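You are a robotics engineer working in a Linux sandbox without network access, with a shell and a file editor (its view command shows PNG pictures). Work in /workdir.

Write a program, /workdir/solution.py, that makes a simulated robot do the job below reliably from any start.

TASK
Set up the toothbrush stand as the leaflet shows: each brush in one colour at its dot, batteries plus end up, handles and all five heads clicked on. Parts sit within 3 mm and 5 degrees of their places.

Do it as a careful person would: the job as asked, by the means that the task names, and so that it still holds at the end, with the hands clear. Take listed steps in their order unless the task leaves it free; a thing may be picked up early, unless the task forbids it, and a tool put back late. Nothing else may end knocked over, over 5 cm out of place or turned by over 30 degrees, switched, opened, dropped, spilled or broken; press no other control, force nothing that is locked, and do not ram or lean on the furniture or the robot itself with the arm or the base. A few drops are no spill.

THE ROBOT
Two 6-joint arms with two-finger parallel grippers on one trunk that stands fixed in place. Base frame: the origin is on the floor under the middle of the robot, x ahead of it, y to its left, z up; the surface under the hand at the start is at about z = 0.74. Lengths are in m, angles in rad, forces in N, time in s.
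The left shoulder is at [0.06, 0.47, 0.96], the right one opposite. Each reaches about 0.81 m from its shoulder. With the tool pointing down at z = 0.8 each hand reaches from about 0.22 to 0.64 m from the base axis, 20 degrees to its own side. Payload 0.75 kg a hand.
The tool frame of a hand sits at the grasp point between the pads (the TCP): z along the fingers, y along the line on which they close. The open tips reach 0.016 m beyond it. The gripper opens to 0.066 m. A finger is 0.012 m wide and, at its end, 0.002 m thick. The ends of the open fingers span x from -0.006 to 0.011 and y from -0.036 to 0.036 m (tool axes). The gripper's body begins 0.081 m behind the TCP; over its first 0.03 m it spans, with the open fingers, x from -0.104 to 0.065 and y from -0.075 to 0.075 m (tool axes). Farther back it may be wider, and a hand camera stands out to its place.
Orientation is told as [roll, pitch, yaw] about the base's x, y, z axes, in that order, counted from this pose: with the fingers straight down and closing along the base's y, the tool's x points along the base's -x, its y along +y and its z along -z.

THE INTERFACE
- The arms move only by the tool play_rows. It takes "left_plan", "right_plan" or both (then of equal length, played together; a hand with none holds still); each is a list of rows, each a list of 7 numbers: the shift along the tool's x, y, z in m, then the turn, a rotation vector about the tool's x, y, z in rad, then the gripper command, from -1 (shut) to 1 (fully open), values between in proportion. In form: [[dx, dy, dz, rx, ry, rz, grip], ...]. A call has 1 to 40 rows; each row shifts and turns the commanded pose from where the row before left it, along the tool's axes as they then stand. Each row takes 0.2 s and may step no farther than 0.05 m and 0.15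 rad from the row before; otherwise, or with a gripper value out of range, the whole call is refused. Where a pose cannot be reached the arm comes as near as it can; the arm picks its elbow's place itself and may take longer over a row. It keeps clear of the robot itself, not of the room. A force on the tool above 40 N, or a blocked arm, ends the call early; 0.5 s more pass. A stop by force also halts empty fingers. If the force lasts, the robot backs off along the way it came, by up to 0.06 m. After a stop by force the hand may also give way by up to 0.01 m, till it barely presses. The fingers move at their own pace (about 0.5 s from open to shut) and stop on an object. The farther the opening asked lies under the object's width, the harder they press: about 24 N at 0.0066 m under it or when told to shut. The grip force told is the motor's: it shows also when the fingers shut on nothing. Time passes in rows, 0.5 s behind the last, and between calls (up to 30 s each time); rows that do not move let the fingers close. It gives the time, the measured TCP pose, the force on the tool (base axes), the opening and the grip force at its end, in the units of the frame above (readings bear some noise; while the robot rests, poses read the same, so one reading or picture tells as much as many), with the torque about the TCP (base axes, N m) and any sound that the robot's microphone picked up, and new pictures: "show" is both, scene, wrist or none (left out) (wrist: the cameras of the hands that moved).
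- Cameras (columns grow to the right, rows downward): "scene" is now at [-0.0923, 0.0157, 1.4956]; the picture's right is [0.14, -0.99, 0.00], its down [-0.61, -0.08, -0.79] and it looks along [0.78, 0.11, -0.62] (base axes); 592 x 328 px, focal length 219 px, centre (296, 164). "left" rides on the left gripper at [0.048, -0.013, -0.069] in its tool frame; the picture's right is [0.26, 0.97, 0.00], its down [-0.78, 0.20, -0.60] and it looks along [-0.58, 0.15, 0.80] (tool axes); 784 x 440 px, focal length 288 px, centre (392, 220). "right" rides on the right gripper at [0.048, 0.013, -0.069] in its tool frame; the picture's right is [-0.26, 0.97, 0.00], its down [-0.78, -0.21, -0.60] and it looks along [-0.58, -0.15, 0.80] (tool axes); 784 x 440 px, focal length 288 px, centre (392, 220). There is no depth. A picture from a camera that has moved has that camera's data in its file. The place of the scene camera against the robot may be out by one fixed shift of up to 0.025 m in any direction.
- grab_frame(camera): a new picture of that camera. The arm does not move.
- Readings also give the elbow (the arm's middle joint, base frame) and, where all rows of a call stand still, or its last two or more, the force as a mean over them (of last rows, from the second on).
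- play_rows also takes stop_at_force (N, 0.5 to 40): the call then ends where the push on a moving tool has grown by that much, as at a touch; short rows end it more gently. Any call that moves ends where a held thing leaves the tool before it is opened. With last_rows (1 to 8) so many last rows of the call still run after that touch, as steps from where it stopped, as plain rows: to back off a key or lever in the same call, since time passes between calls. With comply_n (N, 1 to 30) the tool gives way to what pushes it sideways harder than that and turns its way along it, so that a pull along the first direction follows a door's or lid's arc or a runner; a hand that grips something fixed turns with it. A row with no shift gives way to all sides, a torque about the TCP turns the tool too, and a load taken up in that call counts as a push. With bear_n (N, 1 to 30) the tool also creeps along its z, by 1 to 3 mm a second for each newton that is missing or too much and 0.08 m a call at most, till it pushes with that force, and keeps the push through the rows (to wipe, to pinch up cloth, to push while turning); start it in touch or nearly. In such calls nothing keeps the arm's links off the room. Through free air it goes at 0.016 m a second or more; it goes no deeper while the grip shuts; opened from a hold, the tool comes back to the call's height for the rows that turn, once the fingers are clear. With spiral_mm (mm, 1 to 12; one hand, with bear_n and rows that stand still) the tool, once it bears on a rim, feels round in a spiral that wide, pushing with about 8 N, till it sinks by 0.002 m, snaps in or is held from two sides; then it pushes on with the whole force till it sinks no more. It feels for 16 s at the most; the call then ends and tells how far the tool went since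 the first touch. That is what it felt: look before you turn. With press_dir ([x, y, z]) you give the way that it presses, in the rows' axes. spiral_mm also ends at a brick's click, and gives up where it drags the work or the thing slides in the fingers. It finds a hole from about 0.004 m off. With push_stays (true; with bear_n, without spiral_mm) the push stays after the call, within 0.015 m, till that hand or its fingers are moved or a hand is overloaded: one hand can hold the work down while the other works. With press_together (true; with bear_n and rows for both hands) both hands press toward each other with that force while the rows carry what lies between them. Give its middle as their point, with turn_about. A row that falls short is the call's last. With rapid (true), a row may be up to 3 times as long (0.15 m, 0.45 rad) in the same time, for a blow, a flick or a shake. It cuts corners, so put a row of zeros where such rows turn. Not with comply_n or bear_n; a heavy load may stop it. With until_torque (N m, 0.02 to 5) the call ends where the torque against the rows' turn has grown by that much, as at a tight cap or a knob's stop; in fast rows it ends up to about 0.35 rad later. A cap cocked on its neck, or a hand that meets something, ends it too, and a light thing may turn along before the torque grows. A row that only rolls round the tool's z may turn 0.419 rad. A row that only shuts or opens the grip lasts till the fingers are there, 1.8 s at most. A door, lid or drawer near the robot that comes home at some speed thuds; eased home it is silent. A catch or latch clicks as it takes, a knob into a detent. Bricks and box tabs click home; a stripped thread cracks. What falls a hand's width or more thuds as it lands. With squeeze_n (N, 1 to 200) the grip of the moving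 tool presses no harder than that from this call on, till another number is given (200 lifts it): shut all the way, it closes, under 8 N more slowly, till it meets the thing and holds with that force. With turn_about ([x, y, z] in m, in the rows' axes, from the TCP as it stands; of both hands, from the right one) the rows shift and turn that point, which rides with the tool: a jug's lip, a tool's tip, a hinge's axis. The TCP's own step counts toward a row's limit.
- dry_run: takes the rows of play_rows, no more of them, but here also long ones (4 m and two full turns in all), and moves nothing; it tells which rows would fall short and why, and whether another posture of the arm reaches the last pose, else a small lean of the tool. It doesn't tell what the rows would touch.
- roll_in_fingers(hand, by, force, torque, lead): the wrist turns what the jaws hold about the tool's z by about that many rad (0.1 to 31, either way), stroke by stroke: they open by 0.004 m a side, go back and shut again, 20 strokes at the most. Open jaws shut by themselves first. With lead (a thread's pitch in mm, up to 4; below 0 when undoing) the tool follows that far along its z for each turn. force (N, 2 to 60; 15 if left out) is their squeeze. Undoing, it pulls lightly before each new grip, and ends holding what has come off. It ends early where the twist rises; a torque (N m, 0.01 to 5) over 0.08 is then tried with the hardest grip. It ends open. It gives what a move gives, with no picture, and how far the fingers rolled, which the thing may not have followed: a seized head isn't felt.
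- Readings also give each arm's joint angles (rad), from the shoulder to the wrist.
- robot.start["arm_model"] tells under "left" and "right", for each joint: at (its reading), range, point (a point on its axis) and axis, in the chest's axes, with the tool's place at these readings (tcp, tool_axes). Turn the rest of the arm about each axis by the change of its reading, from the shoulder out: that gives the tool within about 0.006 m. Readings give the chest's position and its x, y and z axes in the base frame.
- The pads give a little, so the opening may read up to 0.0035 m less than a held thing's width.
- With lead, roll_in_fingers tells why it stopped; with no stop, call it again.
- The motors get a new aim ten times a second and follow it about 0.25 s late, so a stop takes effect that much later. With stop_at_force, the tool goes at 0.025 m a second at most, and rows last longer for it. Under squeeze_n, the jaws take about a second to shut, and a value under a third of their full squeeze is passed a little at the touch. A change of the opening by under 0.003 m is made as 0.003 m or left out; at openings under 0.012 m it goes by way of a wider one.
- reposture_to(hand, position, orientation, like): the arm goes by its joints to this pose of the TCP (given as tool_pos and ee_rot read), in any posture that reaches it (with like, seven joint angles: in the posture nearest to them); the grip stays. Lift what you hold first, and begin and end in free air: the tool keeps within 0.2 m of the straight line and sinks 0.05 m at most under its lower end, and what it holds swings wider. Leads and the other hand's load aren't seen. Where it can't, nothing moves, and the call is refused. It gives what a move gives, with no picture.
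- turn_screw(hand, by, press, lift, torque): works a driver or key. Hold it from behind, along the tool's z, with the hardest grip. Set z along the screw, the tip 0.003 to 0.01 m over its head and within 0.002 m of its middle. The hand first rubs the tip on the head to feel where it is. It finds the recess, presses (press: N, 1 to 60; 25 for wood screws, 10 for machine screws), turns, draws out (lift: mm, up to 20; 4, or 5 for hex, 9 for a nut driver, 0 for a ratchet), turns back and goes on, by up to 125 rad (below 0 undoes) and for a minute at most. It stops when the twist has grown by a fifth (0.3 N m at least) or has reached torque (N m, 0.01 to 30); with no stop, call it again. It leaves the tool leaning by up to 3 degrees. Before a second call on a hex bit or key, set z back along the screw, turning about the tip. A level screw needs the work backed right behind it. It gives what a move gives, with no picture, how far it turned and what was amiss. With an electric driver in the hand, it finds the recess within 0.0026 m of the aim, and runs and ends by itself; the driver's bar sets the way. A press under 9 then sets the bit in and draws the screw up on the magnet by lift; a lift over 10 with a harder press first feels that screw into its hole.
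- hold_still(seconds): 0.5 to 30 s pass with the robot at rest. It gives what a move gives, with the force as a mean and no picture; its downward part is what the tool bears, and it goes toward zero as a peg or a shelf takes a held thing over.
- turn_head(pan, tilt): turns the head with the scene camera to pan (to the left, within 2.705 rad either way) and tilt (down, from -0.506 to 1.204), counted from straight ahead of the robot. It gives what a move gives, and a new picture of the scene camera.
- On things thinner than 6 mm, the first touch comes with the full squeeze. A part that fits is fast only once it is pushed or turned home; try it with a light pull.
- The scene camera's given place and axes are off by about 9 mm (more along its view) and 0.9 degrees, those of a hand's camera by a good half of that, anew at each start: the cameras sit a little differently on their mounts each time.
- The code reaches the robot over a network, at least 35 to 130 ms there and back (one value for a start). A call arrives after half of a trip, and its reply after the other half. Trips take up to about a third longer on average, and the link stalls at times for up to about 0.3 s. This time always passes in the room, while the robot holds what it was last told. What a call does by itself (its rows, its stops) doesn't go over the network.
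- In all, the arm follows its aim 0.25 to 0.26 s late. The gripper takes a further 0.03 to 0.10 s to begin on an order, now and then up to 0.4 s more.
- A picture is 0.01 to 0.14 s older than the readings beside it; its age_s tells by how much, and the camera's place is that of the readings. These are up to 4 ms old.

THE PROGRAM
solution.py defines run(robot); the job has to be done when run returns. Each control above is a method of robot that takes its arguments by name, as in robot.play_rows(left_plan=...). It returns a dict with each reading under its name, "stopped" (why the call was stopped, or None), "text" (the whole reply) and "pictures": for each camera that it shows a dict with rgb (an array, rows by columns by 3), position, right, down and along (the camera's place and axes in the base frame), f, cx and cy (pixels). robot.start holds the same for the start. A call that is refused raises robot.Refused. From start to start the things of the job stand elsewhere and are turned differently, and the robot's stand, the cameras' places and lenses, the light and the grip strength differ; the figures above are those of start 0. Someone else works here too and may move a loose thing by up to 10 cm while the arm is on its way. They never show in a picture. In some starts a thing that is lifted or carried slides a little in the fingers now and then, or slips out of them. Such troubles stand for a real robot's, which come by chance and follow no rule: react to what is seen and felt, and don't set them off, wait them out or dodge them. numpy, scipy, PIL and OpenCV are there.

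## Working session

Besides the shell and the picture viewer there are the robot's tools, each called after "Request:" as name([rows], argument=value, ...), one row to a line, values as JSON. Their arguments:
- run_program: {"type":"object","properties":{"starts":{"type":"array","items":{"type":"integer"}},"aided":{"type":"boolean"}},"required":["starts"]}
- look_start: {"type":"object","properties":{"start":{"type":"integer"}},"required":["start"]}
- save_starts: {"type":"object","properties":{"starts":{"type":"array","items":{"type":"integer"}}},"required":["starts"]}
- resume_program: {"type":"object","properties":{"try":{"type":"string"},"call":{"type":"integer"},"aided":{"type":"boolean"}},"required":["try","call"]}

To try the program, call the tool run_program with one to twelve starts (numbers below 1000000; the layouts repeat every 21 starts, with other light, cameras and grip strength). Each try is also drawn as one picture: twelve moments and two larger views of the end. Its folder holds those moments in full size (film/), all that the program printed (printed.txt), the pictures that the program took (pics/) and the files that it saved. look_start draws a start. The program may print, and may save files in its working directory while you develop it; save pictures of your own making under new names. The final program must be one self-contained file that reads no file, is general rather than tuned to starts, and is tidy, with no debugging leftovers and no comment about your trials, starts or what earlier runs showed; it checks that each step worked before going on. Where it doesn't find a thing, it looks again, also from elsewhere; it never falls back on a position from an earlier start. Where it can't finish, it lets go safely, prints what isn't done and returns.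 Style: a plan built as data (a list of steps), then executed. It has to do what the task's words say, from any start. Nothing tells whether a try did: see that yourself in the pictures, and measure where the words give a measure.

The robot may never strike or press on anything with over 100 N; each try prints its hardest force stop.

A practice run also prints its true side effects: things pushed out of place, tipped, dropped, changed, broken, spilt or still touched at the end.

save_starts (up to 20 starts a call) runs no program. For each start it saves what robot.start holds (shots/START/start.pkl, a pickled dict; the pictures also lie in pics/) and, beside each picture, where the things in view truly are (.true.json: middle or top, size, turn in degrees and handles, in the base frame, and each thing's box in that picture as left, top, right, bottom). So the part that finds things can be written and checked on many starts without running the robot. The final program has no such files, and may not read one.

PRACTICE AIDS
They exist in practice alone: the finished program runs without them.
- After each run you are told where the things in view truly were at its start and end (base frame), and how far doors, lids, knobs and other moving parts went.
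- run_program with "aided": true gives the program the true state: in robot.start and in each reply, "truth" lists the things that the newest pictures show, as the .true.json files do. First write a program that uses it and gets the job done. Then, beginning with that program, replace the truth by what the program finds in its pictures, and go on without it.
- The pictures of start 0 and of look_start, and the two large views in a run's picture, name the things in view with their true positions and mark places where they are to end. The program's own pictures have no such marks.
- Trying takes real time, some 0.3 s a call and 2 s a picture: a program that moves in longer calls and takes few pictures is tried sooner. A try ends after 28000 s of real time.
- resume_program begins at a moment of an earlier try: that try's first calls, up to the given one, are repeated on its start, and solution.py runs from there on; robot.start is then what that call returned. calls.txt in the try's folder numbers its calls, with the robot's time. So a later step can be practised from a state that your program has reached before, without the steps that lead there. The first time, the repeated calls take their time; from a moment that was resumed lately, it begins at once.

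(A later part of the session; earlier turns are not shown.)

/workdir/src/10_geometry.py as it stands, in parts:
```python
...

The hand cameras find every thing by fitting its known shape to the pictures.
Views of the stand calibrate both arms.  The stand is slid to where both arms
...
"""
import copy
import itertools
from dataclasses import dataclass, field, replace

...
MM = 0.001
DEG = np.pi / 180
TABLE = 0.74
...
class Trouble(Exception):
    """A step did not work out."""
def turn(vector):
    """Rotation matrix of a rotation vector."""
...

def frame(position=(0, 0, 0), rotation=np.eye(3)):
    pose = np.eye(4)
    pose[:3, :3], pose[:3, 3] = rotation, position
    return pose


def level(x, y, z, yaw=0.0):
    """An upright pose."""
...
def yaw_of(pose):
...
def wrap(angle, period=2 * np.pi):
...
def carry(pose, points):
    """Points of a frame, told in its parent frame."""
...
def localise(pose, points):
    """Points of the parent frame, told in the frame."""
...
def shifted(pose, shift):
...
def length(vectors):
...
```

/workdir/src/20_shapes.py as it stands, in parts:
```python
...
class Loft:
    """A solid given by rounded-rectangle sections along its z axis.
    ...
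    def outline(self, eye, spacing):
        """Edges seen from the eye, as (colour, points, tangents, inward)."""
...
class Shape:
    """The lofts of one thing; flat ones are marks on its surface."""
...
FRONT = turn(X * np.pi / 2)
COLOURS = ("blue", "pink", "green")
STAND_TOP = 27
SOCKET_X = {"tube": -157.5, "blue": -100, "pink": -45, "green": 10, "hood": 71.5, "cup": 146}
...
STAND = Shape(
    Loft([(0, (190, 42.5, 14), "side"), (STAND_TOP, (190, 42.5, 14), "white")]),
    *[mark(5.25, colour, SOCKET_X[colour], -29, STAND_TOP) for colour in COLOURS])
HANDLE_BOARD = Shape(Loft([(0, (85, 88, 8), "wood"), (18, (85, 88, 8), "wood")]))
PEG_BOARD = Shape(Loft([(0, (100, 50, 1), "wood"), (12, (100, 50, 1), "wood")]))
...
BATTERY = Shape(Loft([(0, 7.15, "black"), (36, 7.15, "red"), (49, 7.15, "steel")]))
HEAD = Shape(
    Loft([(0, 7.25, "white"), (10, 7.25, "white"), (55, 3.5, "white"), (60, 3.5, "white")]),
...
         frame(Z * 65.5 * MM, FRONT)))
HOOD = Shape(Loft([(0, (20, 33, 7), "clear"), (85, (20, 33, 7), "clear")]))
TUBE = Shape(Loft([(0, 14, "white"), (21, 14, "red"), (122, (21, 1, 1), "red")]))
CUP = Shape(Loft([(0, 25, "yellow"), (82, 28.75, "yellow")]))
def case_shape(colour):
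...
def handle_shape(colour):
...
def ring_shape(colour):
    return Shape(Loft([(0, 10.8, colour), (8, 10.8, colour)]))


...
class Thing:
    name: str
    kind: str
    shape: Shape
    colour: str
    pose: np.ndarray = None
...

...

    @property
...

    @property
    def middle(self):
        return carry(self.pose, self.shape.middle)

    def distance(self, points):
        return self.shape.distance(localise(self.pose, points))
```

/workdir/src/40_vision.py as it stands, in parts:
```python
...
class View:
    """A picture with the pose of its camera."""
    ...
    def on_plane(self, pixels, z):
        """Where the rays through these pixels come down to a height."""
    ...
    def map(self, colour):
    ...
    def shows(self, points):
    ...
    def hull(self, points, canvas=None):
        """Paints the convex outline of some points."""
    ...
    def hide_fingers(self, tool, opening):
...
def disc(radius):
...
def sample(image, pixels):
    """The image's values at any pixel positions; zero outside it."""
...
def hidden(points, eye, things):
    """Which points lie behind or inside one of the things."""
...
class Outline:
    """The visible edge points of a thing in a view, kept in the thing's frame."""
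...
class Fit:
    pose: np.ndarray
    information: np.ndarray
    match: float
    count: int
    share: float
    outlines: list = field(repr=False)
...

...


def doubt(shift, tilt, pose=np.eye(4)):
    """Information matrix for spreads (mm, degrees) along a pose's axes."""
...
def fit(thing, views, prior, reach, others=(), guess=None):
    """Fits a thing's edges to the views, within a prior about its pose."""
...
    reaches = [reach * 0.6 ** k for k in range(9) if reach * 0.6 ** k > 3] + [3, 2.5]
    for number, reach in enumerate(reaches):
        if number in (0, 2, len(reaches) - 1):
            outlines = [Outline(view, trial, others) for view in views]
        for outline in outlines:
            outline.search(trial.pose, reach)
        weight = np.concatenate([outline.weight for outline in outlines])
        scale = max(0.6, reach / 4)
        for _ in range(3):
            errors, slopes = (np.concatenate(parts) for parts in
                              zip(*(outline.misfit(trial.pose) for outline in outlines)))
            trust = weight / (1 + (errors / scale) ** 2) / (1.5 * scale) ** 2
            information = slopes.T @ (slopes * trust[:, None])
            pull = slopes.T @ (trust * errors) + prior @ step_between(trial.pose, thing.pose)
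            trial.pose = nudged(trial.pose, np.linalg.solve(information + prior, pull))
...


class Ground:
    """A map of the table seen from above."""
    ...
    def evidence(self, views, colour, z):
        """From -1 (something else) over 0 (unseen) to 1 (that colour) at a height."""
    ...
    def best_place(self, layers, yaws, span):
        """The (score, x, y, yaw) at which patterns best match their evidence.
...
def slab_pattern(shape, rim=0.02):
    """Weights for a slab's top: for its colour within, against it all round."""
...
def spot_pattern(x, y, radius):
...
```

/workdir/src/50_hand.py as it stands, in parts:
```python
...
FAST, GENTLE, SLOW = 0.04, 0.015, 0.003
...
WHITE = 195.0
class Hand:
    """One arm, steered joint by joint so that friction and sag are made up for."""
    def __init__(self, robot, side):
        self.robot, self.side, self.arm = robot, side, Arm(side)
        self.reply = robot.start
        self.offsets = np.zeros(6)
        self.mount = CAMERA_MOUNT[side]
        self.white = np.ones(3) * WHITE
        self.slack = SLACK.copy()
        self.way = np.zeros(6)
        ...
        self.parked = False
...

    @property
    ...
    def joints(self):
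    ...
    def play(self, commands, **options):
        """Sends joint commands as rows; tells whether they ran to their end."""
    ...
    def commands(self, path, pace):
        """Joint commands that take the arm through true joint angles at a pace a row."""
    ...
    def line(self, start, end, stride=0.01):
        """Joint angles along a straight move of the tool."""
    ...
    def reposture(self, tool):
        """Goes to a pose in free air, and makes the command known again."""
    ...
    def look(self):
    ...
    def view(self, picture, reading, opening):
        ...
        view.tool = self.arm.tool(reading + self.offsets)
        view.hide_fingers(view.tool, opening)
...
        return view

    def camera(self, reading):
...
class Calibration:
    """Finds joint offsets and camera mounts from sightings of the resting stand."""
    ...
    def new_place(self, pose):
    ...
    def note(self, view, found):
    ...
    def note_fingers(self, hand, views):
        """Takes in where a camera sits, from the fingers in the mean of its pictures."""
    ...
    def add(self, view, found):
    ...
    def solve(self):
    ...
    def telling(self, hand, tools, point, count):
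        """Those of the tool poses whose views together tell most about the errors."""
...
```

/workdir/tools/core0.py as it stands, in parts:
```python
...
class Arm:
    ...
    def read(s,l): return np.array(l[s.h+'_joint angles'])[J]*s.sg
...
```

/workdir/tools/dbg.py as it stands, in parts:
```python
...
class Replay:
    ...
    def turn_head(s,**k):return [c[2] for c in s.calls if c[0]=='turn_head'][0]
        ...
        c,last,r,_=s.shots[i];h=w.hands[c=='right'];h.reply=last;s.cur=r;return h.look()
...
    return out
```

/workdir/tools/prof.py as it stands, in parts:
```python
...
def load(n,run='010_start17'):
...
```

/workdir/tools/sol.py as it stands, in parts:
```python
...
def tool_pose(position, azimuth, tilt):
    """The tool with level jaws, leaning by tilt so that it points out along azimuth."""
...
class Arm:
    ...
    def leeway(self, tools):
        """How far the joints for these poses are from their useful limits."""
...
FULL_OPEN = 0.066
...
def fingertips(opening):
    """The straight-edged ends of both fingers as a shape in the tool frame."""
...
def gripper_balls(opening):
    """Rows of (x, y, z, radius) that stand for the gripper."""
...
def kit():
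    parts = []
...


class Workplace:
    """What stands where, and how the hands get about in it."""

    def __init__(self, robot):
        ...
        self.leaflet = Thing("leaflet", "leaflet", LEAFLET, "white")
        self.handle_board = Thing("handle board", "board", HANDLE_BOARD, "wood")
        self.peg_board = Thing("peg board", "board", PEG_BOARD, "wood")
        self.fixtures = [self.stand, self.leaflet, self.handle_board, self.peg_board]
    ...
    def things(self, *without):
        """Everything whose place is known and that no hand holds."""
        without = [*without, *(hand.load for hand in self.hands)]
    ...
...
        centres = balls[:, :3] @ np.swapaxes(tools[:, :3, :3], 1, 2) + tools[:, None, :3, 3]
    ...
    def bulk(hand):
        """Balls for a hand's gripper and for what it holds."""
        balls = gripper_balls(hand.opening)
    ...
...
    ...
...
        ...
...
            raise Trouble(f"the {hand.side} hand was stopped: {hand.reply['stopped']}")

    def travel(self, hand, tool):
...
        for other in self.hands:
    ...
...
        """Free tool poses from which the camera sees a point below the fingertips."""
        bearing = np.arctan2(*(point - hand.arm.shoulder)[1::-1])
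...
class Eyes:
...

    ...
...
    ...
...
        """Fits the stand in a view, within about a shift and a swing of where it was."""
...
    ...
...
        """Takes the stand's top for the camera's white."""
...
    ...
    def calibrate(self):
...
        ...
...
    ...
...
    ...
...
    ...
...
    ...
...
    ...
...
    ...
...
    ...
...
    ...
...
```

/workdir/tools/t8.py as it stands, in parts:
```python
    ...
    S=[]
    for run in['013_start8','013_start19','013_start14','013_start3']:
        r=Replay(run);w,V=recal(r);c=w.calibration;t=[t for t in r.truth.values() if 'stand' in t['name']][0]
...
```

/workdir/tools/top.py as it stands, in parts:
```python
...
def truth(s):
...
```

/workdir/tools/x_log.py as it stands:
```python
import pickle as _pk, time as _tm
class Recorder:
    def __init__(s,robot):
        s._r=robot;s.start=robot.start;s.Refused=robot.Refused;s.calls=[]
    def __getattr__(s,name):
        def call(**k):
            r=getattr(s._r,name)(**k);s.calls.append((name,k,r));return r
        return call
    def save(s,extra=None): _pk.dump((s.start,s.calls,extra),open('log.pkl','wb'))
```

```bash
cd /workdir/src; python - <<'E'
s=open('20_shapes.py').read()
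a=s.index("LEAFLET = ");b=s.index("BATTERY = ")
s=s[:a]+'''LEAFLET = Shape(Loft([(0, (215, 5, 1), "white"), (280, (215, 25, 1), "white")],
                     centres=[(0, 3), (0, 100)]))
'''+s[b:]
s=s.replace('''    Loft([(0, 7.25, "white"), (10, 7.25, "white"), (55, 3.5, "white"), (60, 3.5, "white")]),
    Loft([(-4, 6.5, "white"), (11, 6.5, "white")], frame(Z * 65.5 * MM, FRONT)))''','''    Loft([(0, 7.25, "white"), (10, 7.25, "white"), (55, 3.5, "white"), (60, 3.5, "white")]),
    Loft([(-2.5, 6.5, "white"), (3, 6.5, "white"), (3, 5.7, "white"), (10.5, 5.7, "shade")],
         frame(Z * 65.5 * MM, FRONT)))''')
s=s.replace(''', (8, 10.8, colour), (8, 6, "shade")]''',''', (8, 10.8, colour)]''')
s=s.replace('''    pose: np.ndarray = None

''','''    pose: np.ndarray = None
    seated: bool = False

    def at(self, pose):
        """The same thing in another pose."""
        return replace(self, pose=pose)

    @property
    def upright(self):
        return self.pose[2, 2] > np.cos(12 * DEG)

''')
open('20_shapes.py','w').write(s)
s=open('10_geometry.py').read()
s=s.replace("import heapq\n","").replace("dataclass, field","dataclass, field, replace")
open('10_geometry.py','w').write(s)
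s=open('40_vision.py').read()
s=s.replace('''    trial = Thing(thing.name, thing.kind, thing.shape, thing.colour,
                  thing.pose if guess is None else guess)
''','''    trial = thing.at(thing.pose if guess is None else guess)
''')
open('40_vision.py','w').write(s)
E
cat > 60_world.py <<'E'

# ------------------------------------------------------------ the workplace

def kit():
    parts = []
    for colour in COLOURS:
        parts += [Thing(f"{colour} handle", "handle", handle_shape(colour), colour),
                  Thing(f"{colour} ring", "ring", ring_shape(colour), colour),
                  Thing(f"{colour} case", "case", case_shape(colour), colour)]
    parts += [Thing("tube", "tube", TUBE, "red"), Thing("cup", "cup", CUP, "yellow"),
              Thing("hood", "hood", HOOD, "clear")]
    parts += [Thing("battery", "battery", BATTERY, "red") for _ in range(3)]
    return parts + [Thing("head", "head", HEAD, "white") for _ in range(5)]


class Workplace:
    """What stands where, and how the hands get about in it."""

    def __init__(self, robot):
        self.robot = robot
        self.hands = [Hand(robot, "left"), Hand(robot, "right")]
        self.stand = Thing("stand", "stand", STAND, "white")
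        self.leaflet = Thing("leaflet", "leaflet", LEAFLET, "white")
        self.handle_board = Thing("handle board", "board", HANDLE_BOARD, "wood")
        self.peg_board = Thing("peg board", "board", PEG_BOARD, "wood")
        self.fixtures = [self.stand, self.leaflet, self.handle_board, self.peg_board]
        self.parts = kit()

    def things(self, *without):
        """Everything whose place is known and that no hand holds."""
        without = [*without, *(hand.load for hand in self.hands)]
        return [thing for thing in self.fixtures + self.parts
                if thing.pose is not None and thing not in without]

    @staticmethod
    def clearance(tools, balls, things, table=True):
        """For each tool pose, the least gap (up to 3 cm) from balls in its frame."""
        centres = balls[:, :3] @ np.swapaxes(tools[:, :3, :3], 1, 2) + tools[:, None, :3, 3]
        gaps = centres[..., 2] - (TABLE if table else 0)
        for thing in things:
            beyond = np.abs(localise(thing.pose, centres) - thing.shape.middle)
            near = np.all(beyond < thing.shape.high - thing.shape.middle + balls[:, 3:] + 0.03, -1)
            if near.any():
                gaps[near] = np.minimum(gaps[near], thing.distance(centres[near]))
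        return np.minimum((gaps - balls[:, 3]).min(1), 0.03)

    @staticmethod
    def bulk(hand):
        """Balls for a hand's gripper and for what it holds."""
        balls = gripper_balls(hand.opening)
        if hand.load:
            skin = carry(hand.hold, hand.load.shape.skin[::5])
            balls = np.vstack([balls, np.c_[skin, np.zeros(len(skin))]])
        return balls

    def route(self, hand, tool):
        """Joint paths up, across and down to a pose, no higher than is needed."""
        ends, balls, things = np.array([hand.goal, tool]), self.bulk(hand), self.things()
        tight = self.clearance(ends, balls, things) - MM
        lowest = [(carry(end, balls[:, :3])[:, 2] - balls[:, 3]).min() for end in ends]
        short = length(ends[0, :3, 3] - ends[1, :3, 3]) < 0.03
        for height in np.arange(TABLE + (0 if short else 0.06), TABLE + 0.34, 0.02):
            up, down = (hand.line(end, shifted(end, Z * max(0, height - low)))
                        for end, low in zip(ends, lowest))
            across = np.linspace(up[-1], down[-1], int(np.abs(down[-1] - up[-1]).max() / 0.04) + 2)
            tools = np.array([hand.arm.tool(joints) for joints in across])
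            away = length(tools[:, None, :3, 3] - ends[:, :3, 3])
            if np.all(self.clearance(tools, balls, things)
                      > np.minimum((tight + 0.3 * away).min(1), 0.022)):
                break
        return up, across, [*down[::-1], hand.arm.joints(tool)]

    def move(self, hand, tool):
        paths = zip(self.route(hand, tool), (GENTLE, FAST, GENTLE))
        if not hand.play([command for path, pace in paths for command in hand.commands(path, pace)]):
            raise Trouble(f"the {hand.side} hand was stopped: {hand.reply['stopped']}")

    def travel(self, hand, tool):
        """Moves a hand through free air, with the other one out of the way."""
        for other in self.hands:
            if other is not hand:
                self.park(other)
        self.move(hand, tool)

    def park(self, hand, directly=False):
        if not hand.parked:
            rest = tool_pose((0.33, 0.55 * hand.arm.sign, 1.04), 0.3 * hand.arm.sign, 0)
            if not directly:
                self.move(hand, rest)
            hand.reposture(rest)
            hand.parked = True

    def viewpoints(self, hand, point, distances, floor=TABLE + 0.16, swings=range(-90, 91, 15)):
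        """Free tool poses from which the camera sees a point below the fingertips."""
        bearing = np.arctan2(*(point - hand.arm.shoulder)[1::-1])
        sight = turn(Y * -15 * DEG) @ Z
        tools = np.array([tool_pose(point, bearing + swing * DEG, tilt * DEG)
                          @ frame(-hand.mount[:3, 3] - distance * sight)
                          for distance in distances for swing in swings
                          for tilt in (-12, 0, 12, 24, 36)])
        tools = tools[(hand.arm.leeway(tools) > 0.05) & (tools[:, 2, 3] > floor)]
        return tools[self.clearance(tools, gripper_balls(FULL_OPEN), self.things()) > 0.029]

    def look_from(self, hand, tool):
        self.travel(hand, tool)
        hand.jaw = hand.jaw if hand.load else FULL_OPEN
        hand.play([hand.command] * 2)
        return hand.look()

E
cat > 65_eyes.py <<'E'

# ---------------------------------------------------------- finding things

HANDLE_HOLES = [level(x * MM, 58 * MM, 6 * MM) for x in (-56, 0, 56)]
HEAD_PEGS = [level(x * MM, 30 * MM, 12 * MM) for x in (-80, -40, 0, 40, 80)]
RING_POSTS = [level(x * MM, -25 * MM, 20 * MM) for x in (-56, 0, 56)]
ROUND = ("case", "battery", "ring", "cup")
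RESTING = doubt((6, 6, 2), (0.4, 0.4, 12))
# Height of the patch of colour by which a part is first noticed.
PATCH_HEIGHT = {"battery": 42 * MM, "handle": 16 * MM, "tube": 68 * MM, "head": 30 * MM}


def resting_poses(part, fallen):
    """Poses about the origin in which a part can rest: upright, or else fallen over."""
    if not fallen:
        yaws = [0] if part.kind in ROUND else range(0, 360 if part.kind != "hood" else 180, 30)
        return [level(0, 0, 0, yaw * DEG) for yaw in yaws]
    rolls = {"hood": (0, 90), "head": (90, 180, 270), "handle": (0, 90, 180, 270)}
    poses, skin = [], part.shape.skin - part.shape.middle
    for roll in rolls.get(part.kind, (0,)):
        leans = [turn(X * pitch * DEG) @ turn(Z * roll * DEG) for pitch in range(80, 101)]
        lean = max(leans, key=lambda rotation: (skin @ rotation[2]).min())
        poses += [frame(rotation=turn(Z * yaw * DEG) @ lean) for yaw in range(0, 360, 20)]
    poses.append(frame(rotation=turn(X * np.pi)))
    return [shifted(pose, -Z * (part.shape.skin @ pose[2, :3]).min()) for pose in poses]


class Eyes:
    """Keeps the workplace's map true to the pictures."""

    def __init__(self, place):
        self.place = place
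        self.calibration = Calibration(place.hands)

    def first_glance(self):
        """Places stand and leaflet roughly, from the head's camera."""
        place = self.place
        picture = place.robot.turn_head(pan=0.0, tilt=0.8)["pictures"]["scene"]
        axes = np.array([picture["right"], picture["down"], picture["along"]]).T
        view = View(picture, frame(picture["position"], Rotation.from_matrix(axes).as_matrix()),
                    np.ones(3) * WHITE)
        self.find_leaflet([view])
        ground = Ground((0.1, 0.9), (-0.55, 0.6), 0.008)
        white = ground.evidence([view], "white", TABLE + 0.02)
        _, x, y, yaw = ground.best_place([(white, slab_pattern(STAND, 0.035))],
                                         np.arange(0, 180, 4) * DEG, 0.24)
        place.stand.pose = level(x, y, TABLE, yaw)

    def find_leaflet(self, views):
        def foot_line(points):
            across, back = np.abs(points[..., 0]), points[..., 1]
            return ((across < 0.21) * (np.abs(back - 0.07) < 0.07) * 1.0
                    - (across < 0.21) * (np.abs(back + 0.02) < 0.02) * 2.0
                    - (np.abs(across - 0.27) < 0.04) * (np.abs(back) < 0.03))

        ground = Ground((0.45, 1.15), (-0.7, 0.8), 0.008)
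        _, x, y, yaw = ground.best_place([(ground.evidence(views, "white", TABLE), foot_line)],
                                         np.arange(-135, -44, 3) * DEG, 0.32)
        self.place.leaflet.pose = level(x, y, TABLE, yaw)

    def spot_stand(self, view, shift, swing, flips=(0,)):
        """Fits the stand in a view, within about a shift and a swing of where it was."""
        stand, top = self.place.stand, TABLE + STAND_TOP * MM
        ground = Ground(*(stand.pose[:2, 3:] + np.array([-1, 1]) * (shift + 0.22)), 0.004)
        layers = [(ground.evidence([view], "white", top), slab_pattern(STAND))] * 3
        layers += [(np.maximum(ground.evidence([view], colour, top), 0),
                    spot_pattern(SOCKET_X[colour] * MM, -29 * MM, 6 * MM)) for colour in COLOURS]
        yaws = yaw_of(stand.pose) + np.arange(-swing, swing + DEG, 3 * DEG)
        fits = []
        for flip in flips:
            _, x, y, yaw = ground.best_place(layers, yaws + flip, 0.22)
            fits += [fit(stand.at(level(x, y, TABLE, yaw)), [view], doubt(20, 4), reach,
                         self.place.things(stand)) for reach in (12, 24)]
        fits = [found for found in fits if found.match > 0.6 and found.agreeing(COLOURS) > 0.6]
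        return max(fits, key=lambda found: found.match, default=None)

    @staticmethod
    def balance(view, pose):
        """Takes the stand's top for the camera's white."""
        points = carry(pose, np.array([(x, y, STAND_TOP) for x in range(-180, 181, 6)
                                       for y in (-38, 38)]) * MM)
        pixels = view.pixels(points[view.shows(points)])
        rgb = sample(view.raw, pixels).astype(float)
        rgb = rgb[(rgb.max(1) < 250) & (sample(view.map("white"), pixels) > 0.5)]
        if len(rgb) > 15:
            tint = np.median(rgb / rgb.mean(1, keepdims=True), axis=0)
            view.hand.white += 0.3 * (tint * np.percentile(rgb.mean(1), 75) - view.hand.white)

    def calibrate(self):
        """Looks at the stand from many postures of both arms; gives the views."""
        place, calibration, views = self.place, self.calibration, []
        for hand in place.hands:
            tools = place.viewpoints(hand, place.stand.middle, (0.23, 0.28, 0.33))
            tools = list(calibration.telling(hand, tools, place.stand.middle, 10))
            while tools:
                nearest = np.abs(hand.arm.joints(np.array(tools)) - hand.joints).max(1).argmin()
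                views.append(place.look_from(hand, tools.pop(nearest)))
                found = self.spot_stand(views[-1], 0.05, 12 * DEG, (0, np.pi))
                if found:
                    if not calibration.places:
                        calibration.new_place(found.pose)
                    calibration.add(views[-1], found)
                    self.balance(views[-1], found.pose)
                    place.stand.pose = calibration.place
            calibration.note_fingers(hand, [view for view in views if view.hand is hand])
        if len(calibration.sightings) < 6:
            raise Trouble("the stand was not found")
        for reach in (14, 7, 4):
            calibration.solve()
            place.stand.pose, calibration.sightings = calibration.place, []
            views = [view.hand.view(view.picture, view.reading, view.opening) for view in views]
            for view in views:
                found = fit(place.stand, [view], doubt(reach / 2, reach / 12), reach)
                if found.match > 0.6:
                    calibration.note(view, found)
        calibration.solve()
        place.stand.pose = calibration.place
        return [view.hand.view(view.picture, view.reading, view.opening) for view in views]

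    def views_of(self, thing, views, count=3):
        """The views that show a thing best."""
        others = self.place.things(thing)
        near = [view for view in views if view.shows(thing.middle[None])[0]]
        near.sort(key=lambda view: length(view.eye - thing.middle))
        return sorted(near[:2 * count], key=lambda view: length(view.eye - thing.middle)
                      / (0.05 + Outline(view, thing, others).share))[:count]

    def find_board(self, board, seats, kind, turns, views):
        """Finds a board, and which way round it lies by the coloured parts in its seats."""
        place = self.place
        ground = Ground((0.1, 0.95), (-0.8, 0.85), 0.005)
        wood = ground.evidence(views, "wood", TABLE + board.shape.height)
        for other in place.things(board):
            wood[other.distance(np.dstack([ground.xy, TABLE + 0.01 + 0 * wood])) < 0] = -1
        _, x, y, yaw = ground.best_place([(wood, slab_pattern(board.shape))],
                                         np.arange(0, 180, 3) * DEG, 0.16)
        parts, best = [part for part in place.parts if part.kind == kind and not part.seated], (0,)
        for extra in np.arange(turns) * 2 * np.pi / turns:
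            trial = board.at(level(x, y, TABLE, yaw + extra))
            near = sorted(views, key=lambda view: -Outline(view, trial).share
                          / length(view.eye - trial.middle))[:3]
            found = fit(trial, near, doubt((8, 8, 1), (0.2, 0.2, 4)), 10, place.things(board))
            trial.pose, seated = found.pose, {}
            for part in parts:
                fits = [self.confirm(part.at(trial.pose @ seat), views, [trial]) for seat in seats]
                fits = [each for each in fits if each and each.agreeing([part.colour]) > 0.45]
                if fits:
                    seated[part] = max(fits, key=lambda each: each.agreeing([part.colour])).pose
            if found.match > 0.4 and len(seated) + found.match > best[0]:
                best = (len(seated) + found.match, trial.pose, seated)
        if best[0] > 1:
            board.pose = best[1]
            for part, pose in best[2].items():
                part.pose = pose

    def confirm(self, thing, views, more=(), prior=RESTING, reach=7):
        near = self.views_of(thing, views)
        return fit(thing, near, prior, reach, [*self.place.things(), *more]) if near else None

    def patches(self, view, colour):
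        """Centres and areas of patches of a colour that no known thing accounts for."""
        known = np.zeros_like(view.free)
        for thing in self.place.things():
            if any(colour in loft.colours for loft in thing.shape.lofts) or thing.kind == "leaflet":
                for loft in thing.shape.lofts:
                    if colour in loft.colours or thing.kind == "leaflet":
                        view.hull(carry(thing.pose @ loft.place, loft.rings.reshape(-1, 3)), known)
        mask = (view.map(colour) > 0.5) & (view.free > 0) & (cv2.dilate(known, disc(3)) == 0)
        mask = cv2.morphologyEx(mask.astype(np.uint8), cv2.MORPH_OPEN, disc(1))
        _, _, stats, centres = cv2.connectedComponentsWithStats(
            cv2.morphologyEx(mask, cv2.MORPH_CLOSE, disc(2)))
        return [(centre, area) for centre, area in zip(centres[1:], stats[1:, 4]) if area > 14]

    def ground_under(self, point):
        """Height of the table, or of the board or stand, at a point."""
        for thing in self.place.things():
            if thing.kind in ("board", "stand") and thing.distance(np.r_[point[:2], TABLE + MM]) < 0:
                return TABLE + thing.shape.height
        return TABLE

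    def guesses(self, part, view, centre, area, fallen):
        """The part in each resting pose that puts its patch of colour on a pixel."""
        patch = Z * PATCH_HEIGHT.get(part.kind, part.shape.middle[2])
        for pose in resting_poses(part, fallen):
            spot = carry(pose, patch)
            floor = self.ground_under(view.on_plane(centre, TABLE + 0.015 + spot[2]))
            point = view.on_plane(centre, floor + spot[2])
            size = area * (length(point - view.eye) / view.focal) ** 2
            reach = min(length((point - hand.arm.shoulder)[:2]) for hand in self.place.hands)
            if (reach > 0.85 or point[0] < 0.12 or length(point - view.eye) > 0.55
                    or not 0.012 < size / part.shape.radius ** 2 < 9):
                return
            yield part.at(shifted(pose, point - spot))

    def find_part(self, part, views, fallen):
        """Looks for a part among the unexplained patches of its colour."""
        place, best, tried = self.place, None, []
        things = place.things()
        prior = doubt((8, 8, 2), (3, 3, 15)) if fallen else RESTING
        for view in views:
            for centre, area in self.patches(view, part.colour):
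                guesses = list(self.guesses(part, view, centre, area, fallen))
                if not guesses or sum(length(guesses[0].middle - point) < 0.02 for point in tried) > 1:
                    continue
                tried.append(guesses[0].middle)
                fits = [fit(guess, [view], prior, 8, things) for guess in guesses]
                for rough in sorted(fits, key=lambda found: -found.match)[:3]:
                    found = rough.match > 0.45 and self.confirm(part.at(rough.pose), views, (), prior, 5)
                    if (found and found.count > 20 and found.match > (best.match if best else 0.55)
                            and found.agreeing([part.colour]) > 0.5
                            and all(thing.distance(part.at(found.pose).middle) > 0 for thing in things)):
                        best = found
        if best:
            part.pose = best.pose

    def missing(self):
        held = [hand.load for hand in self.place.hands]
        return [part for part in self.place.parts if part.pose is None and part not in held]

    def interpret(self, views):
        """Finds what it can of the things whose places are not known."""
        place = self.place
        if place.handle_board.pose is None:
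            self.find_board(place.handle_board, HANDLE_HOLES, "handle", 4, views)
        if place.peg_board.pose is None:
            self.find_board(place.peg_board, RING_POSTS, "ring", 2, views)
            if place.peg_board.pose is not None:
                heads = [part for part in self.missing() if part.kind == "head"]
                for head, peg in zip(heads, HEAD_PEGS):
                    head.pose = place.peg_board.pose @ peg
        for fallen in (False, True):
            for part in self.missing():
                self.find_part(part, views, fallen)

    def survey(self, views, around=None):
        """Looks over the table, more closely each round, till every thing is found."""
        place, views = self.place, list(views)
        grid = Ground((0.27, 0.82), (-0.66, 0.76), 0.03).xy.reshape(-1, 2)
        cells = np.c_[grid, np.full(len(grid), TABLE + 0.03)]
        cells = cells[np.min([length(grid - hand.arm.shoulder[:2]) for hand in place.hands], 0) < 0.8]
        if around is not None:
            cells = cells[length(cells[:, :2] - around[:2]) < 0.16]
        spots = cells[np.all(np.round(cells[:, :2] / 0.03) % (4 if around is None else 2) == 0, 1)]

        def seen(view, limit):
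            return (view.shows(cells) & (length(cells - view.eye) < limit)
                    & ~hidden(cells, view.eye, place.things()))

        for limit, times in ((0.42, 1), (0.36, 2), (0.30, 3)):
            options = []
            for hand in place.hands:
                probe = copy.copy(hand.open_view)
                for spot in spots:
                    for tool in place.viewpoints(hand, spot, [limit - 0.1], swings=(-50, 0, 50)):
                        probe.pose = tool @ hand.mount
                        options.append((hand, tool, seen(probe, limit)))
            count = sum(seen(view, limit).astype(int) for view in views) + np.zeros(len(cells))
            chosen = []
            while options:
                gains = [(shown & (count < times)).sum() for _, _, shown in options]
                if max(gains) < 4:
                    break
                chosen.append(options.pop(int(np.argmax(gains))))
                count += chosen[-1][2]
            for hand, tool, _ in sorted(chosen, key=lambda o: (o[0].parked, o[0].side, o[1][1, 3])):
                views.append(place.look_from(hand, tool))
            if around is None:
                self.find_leaflet(views)
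            self.interpret(views[::-1])
            if not self.missing():
                return True
        return False

E
python - <<'E'
s=open('40_vision.py').read()
s=s.replace('''    outlines: list = field(repr=False)
''','''    outlines: list = field(repr=False)
    agreed: np.ndarray = field(repr=False)

    def agreeing(self, colours):
        """The share of the edges of these colours that the pictures bear out."""
        chosen = np.concatenate([np.isin(outline.colours, colours) for outline in self.outlines])
        return self.agreed[chosen].sum() / max(chosen.sum(), 8)
''')
s=s.replace('''    match = (weight * (np.abs(errors) < 1.3)).sum() / max(len(errors), 1)
    return Fit(trial.pose, information, match, len(errors),
               max(outline.share for outline in outlines), outlines)''','''    agreed = weight * (np.abs(errors) < 1.3)
    return Fit(trial.pose, information, agreed.sum() / max(len(agreed), 1), len(agreed),
               max(outline.share for outline in outlines), outlines, agreed)''')
s=s.replace("    others = [other for other in others if other is not thing]\n","    others = [other for other in others if other.shape is not thing.shape\n              or length(other.middle - thing.middle) > 8 * MM]\n")
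open('40_vision.py','w').write(s)
s=open('10_geometry.py').read()
s=s.replace("import itertools\n","import copy\nimport itertools\n")
open('10_geometry.py','w').write(s)
s=open('50_hand.py').read()
s=s.replace("""        view.hide_fingers(view.tool, opening)
""","""        view.hide_fingers(view.tool, opening)
        if opening > 0.9 * FULL_OPEN:
            self.open_view = view
""").replace("        self.load = self.hold = None\n","        self.load = self.hold = self.open_view = None\n")
open('50_hand.py','w').write(s)
E
cat > ../tools/x2.py <<'E'
def run(robot):
    robot=Recorder(robot);w=Workplace(robot);e=Eyes(w);np.set_printoptions(precision=2,suppress=True,linewidth=190)
    try:
        for h in w.hands:w.park(h,True)
        e.first_glance();views=e.calibrate();t0=_tm.time()
        ok=e.survey(views)
        print(ok,len(e.calibration.sightings),max(e.calibration.misses).round(),[p.name for p in e.missing()],sum(c[0]=='grab_frame' for c in robot.calls),round(_tm.time()-t0))
    finally:robot.save([(t.name,t.pose) for t in w.things()])
E
cd ..; python build.py tools/x_log.py tools/x2.py; cd tools
python - <<'E'
s=open('dbg.py').read()
a=s.index("def recal(")
s=s[:a]+'''def recal(r,n=20):
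    w=Workplace(r);e=Eyes(w);e.first_glance();it=iter(range(999));lf=w.look_from
    w.look_from=lambda h,t:r.view(w,next(it));e.calibration.telling=lambda h,tools,p,c:tools[:sum(s[0]==h.side for s in r.shots[:n])]
    V=e.calibrate();return w,e,V
def report(w,r,first=True):
    out=[];T=list(r.truth.values());st=[t for t in T if 'stand' in t['name']][0];off=w.stand.pose[:2,3]-st['centre'][:2]
    for p in w.parts:
        if p.pose is None:out.append('MISSING '+p.name);continue
        c=[t for t in T if (p.kind in t['name'] and (p.colour not in COLOURS or p.colour in t['name']) and 'board' not in t['name'] and (p.kind!='battery' or t['name']=='battery'))]
        if not c:continue
        t=min(c,key=lambda t:length(p.middle-t['centre']));d=(p.middle-t['centre']-np.r_[off,0])*1e3;dy=0 if p.kind in ROUND else wrap(yaw_of(p.pose)/DEG-t['yaw'],180 if p.kind=='hood' else 360)
        if (length(d)>7 or abs(dy)>5 or p.upright!=(t['tilt']<10)) and not(p.kind=='head' and len(c)<5 and length(d)>30):out.append(f"{p.name} {d.round()} yaw{dy:.0f} up{p.upright}")
    return out
'''
open('dbg.py','w').write(s)
E
cat > t9.py <<'E'
from dbg import *
import sys
for run in['013_start8','013_start19','013_start14','013_start3']:
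    t0=time.time();r=Replay(run);w,e,V=recal(r,24);t1=time.time();V+=[r.view(w,i) for i in range(24,len(r.shots))];l=w.leaflet.pose;e.find_leaflet(V);e.interpret(V[::-1])
    print(run,round(t1-t0),round(time.time()-t1),l[:2,3],w.leaflet.pose[:2,3],report(w,r))
E
python t9.py
```

```text
1354 lines
Still running in the background as job /tmp/bash_jobs.1000/4546c3c96d05 (pid 3741).
```

```bash
J=/tmp/bash_jobs.1000/4546c3c96d05; cat $J/stdout $J/stderr; cat $J/rc; ps aux | grep t9 | head -3
```

```text
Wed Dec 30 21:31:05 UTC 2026
1354 lines
013_start8 14 906 [0.75 0.14] [0.75 0.14] ['MISSING blue handle', 'MISSING blue ring', 'MISSING pink handle', 'MISSING pink ring', 'MISSING green handle', 'MISSING green ring', 'MISSING tube', 'MISSING hood', 'MISSING battery', 'MISSING battery', 'MISSING head', 'MISSING head', 'MISSING head', 'MISSING head', 'MISSING head']
013_start19 15 87 [0.76 0.15] [0.75 0.16] ['MISSING blue handle', 'MISSING pink handle', 'MISSING hood', 'MISSING battery']
013_start14 15 69 [ 0.71 -0.  ] [ 0.71 -0.04] ['MISSING pink handle', 'tube [-0.  0.  1.] yaw-178 upTrue', 'MISSING hood', 'MISSING battery']
013_start3 15 34 [ 0.75 -0.12] [ 0.72 -0.1 ] ['MISSING green handle']
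0
agent     3779  0.0  0.0   4320  2620 ?        S    21:50   0:00 grep t9
```

```bash
cat /tmp/bash_jobs.1000/4546c3c96d05/stdout | tail -60; cat /tmp/bash_jobs.1000/4546c3c96d05/stderr | tail; cd /workdir; ls; wc -l src/* tools/*; ps aux | grep python | head
```

```text
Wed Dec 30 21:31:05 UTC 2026
1354 lines
013_start8 14 906 [0.75 0.14] [0.75 0.14] ['MISSING blue handle', 'MISSING blue ring', 'MISSING pink handle', 'MISSING pink ring', 'MISSING green handle', 'MISSING green ring', 'MISSING tube', 'MISSING hood', 'MISSING battery', 'MISSING battery', 'MISSING head', 'MISSING head', 'MISSING head', 'MISSING head', 'MISSING head']
013_start19 15 87 [0.76 0.15] [0.75 0.16] ['MISSING blue handle', 'MISSING pink handle', 'MISSING hood', 'MISSING battery']
013_start14 15 69 [ 0.71 -0.  ] [ 0.71 -0.04] ['MISSING pink handle', 'tube [-0.  0.  1.] yaw-178 upTrue', 'MISSING hood', 'MISSING battery']
013_start3 15 34 [ 0.75 -0.12] [ 0.72 -0.1 ] ['MISSING green handle']
build.py
pics
runs
shots
solution.py
src
start0
tools
view
   105 src/10_geometry.py
   174 src/20_shapes.py
   110 src/30_arm.py
   284 src/40_vision.py
   279 src/50_hand.py
   109 src/60_world.py
   273 src/65_eyes.py
    27 tools/base.py
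    41 tools/cal0.py
     8 tools/cal1.py
    14 tools/col0.py
    29 tools/col1.py
    75 tools/core0.py
    15 tools/crop.py
     8 tools/db0.py
     4 tools/db1.py
    64 tools/dbg.py
    15 tools/e11.py
    12 tools/e12.py
    62 tools/feas.py
    38 tools/hull.py
    26 tools/kin.py
    10 tools/mont.py
    23 tools/prof.py
    14 tools/show.py
  1333 tools/sol.py
    59 tools/stand0.py
    29 tools/stand1.py
    25 tools/stand2.py
    17 tools/stiff.py
     6 tools/t1.py
     6 tools/t2.py
    14 tools/t3.py
    25 tools/t4.py
     9 tools/t5.py
    37 tools/t6.py
    16 tools/t7.py
    30 tools/t8.py
     5 tools/t9.py
    25 tools/top.py
    35 tools/vis0.py
    11 tools/x1.py
     8 tools/x2.py
     9 tools/x_log.py
  3518 total
agent     3804  0.0  0.0   4320  2644 ?        S    21:51   0:00 grep python
```

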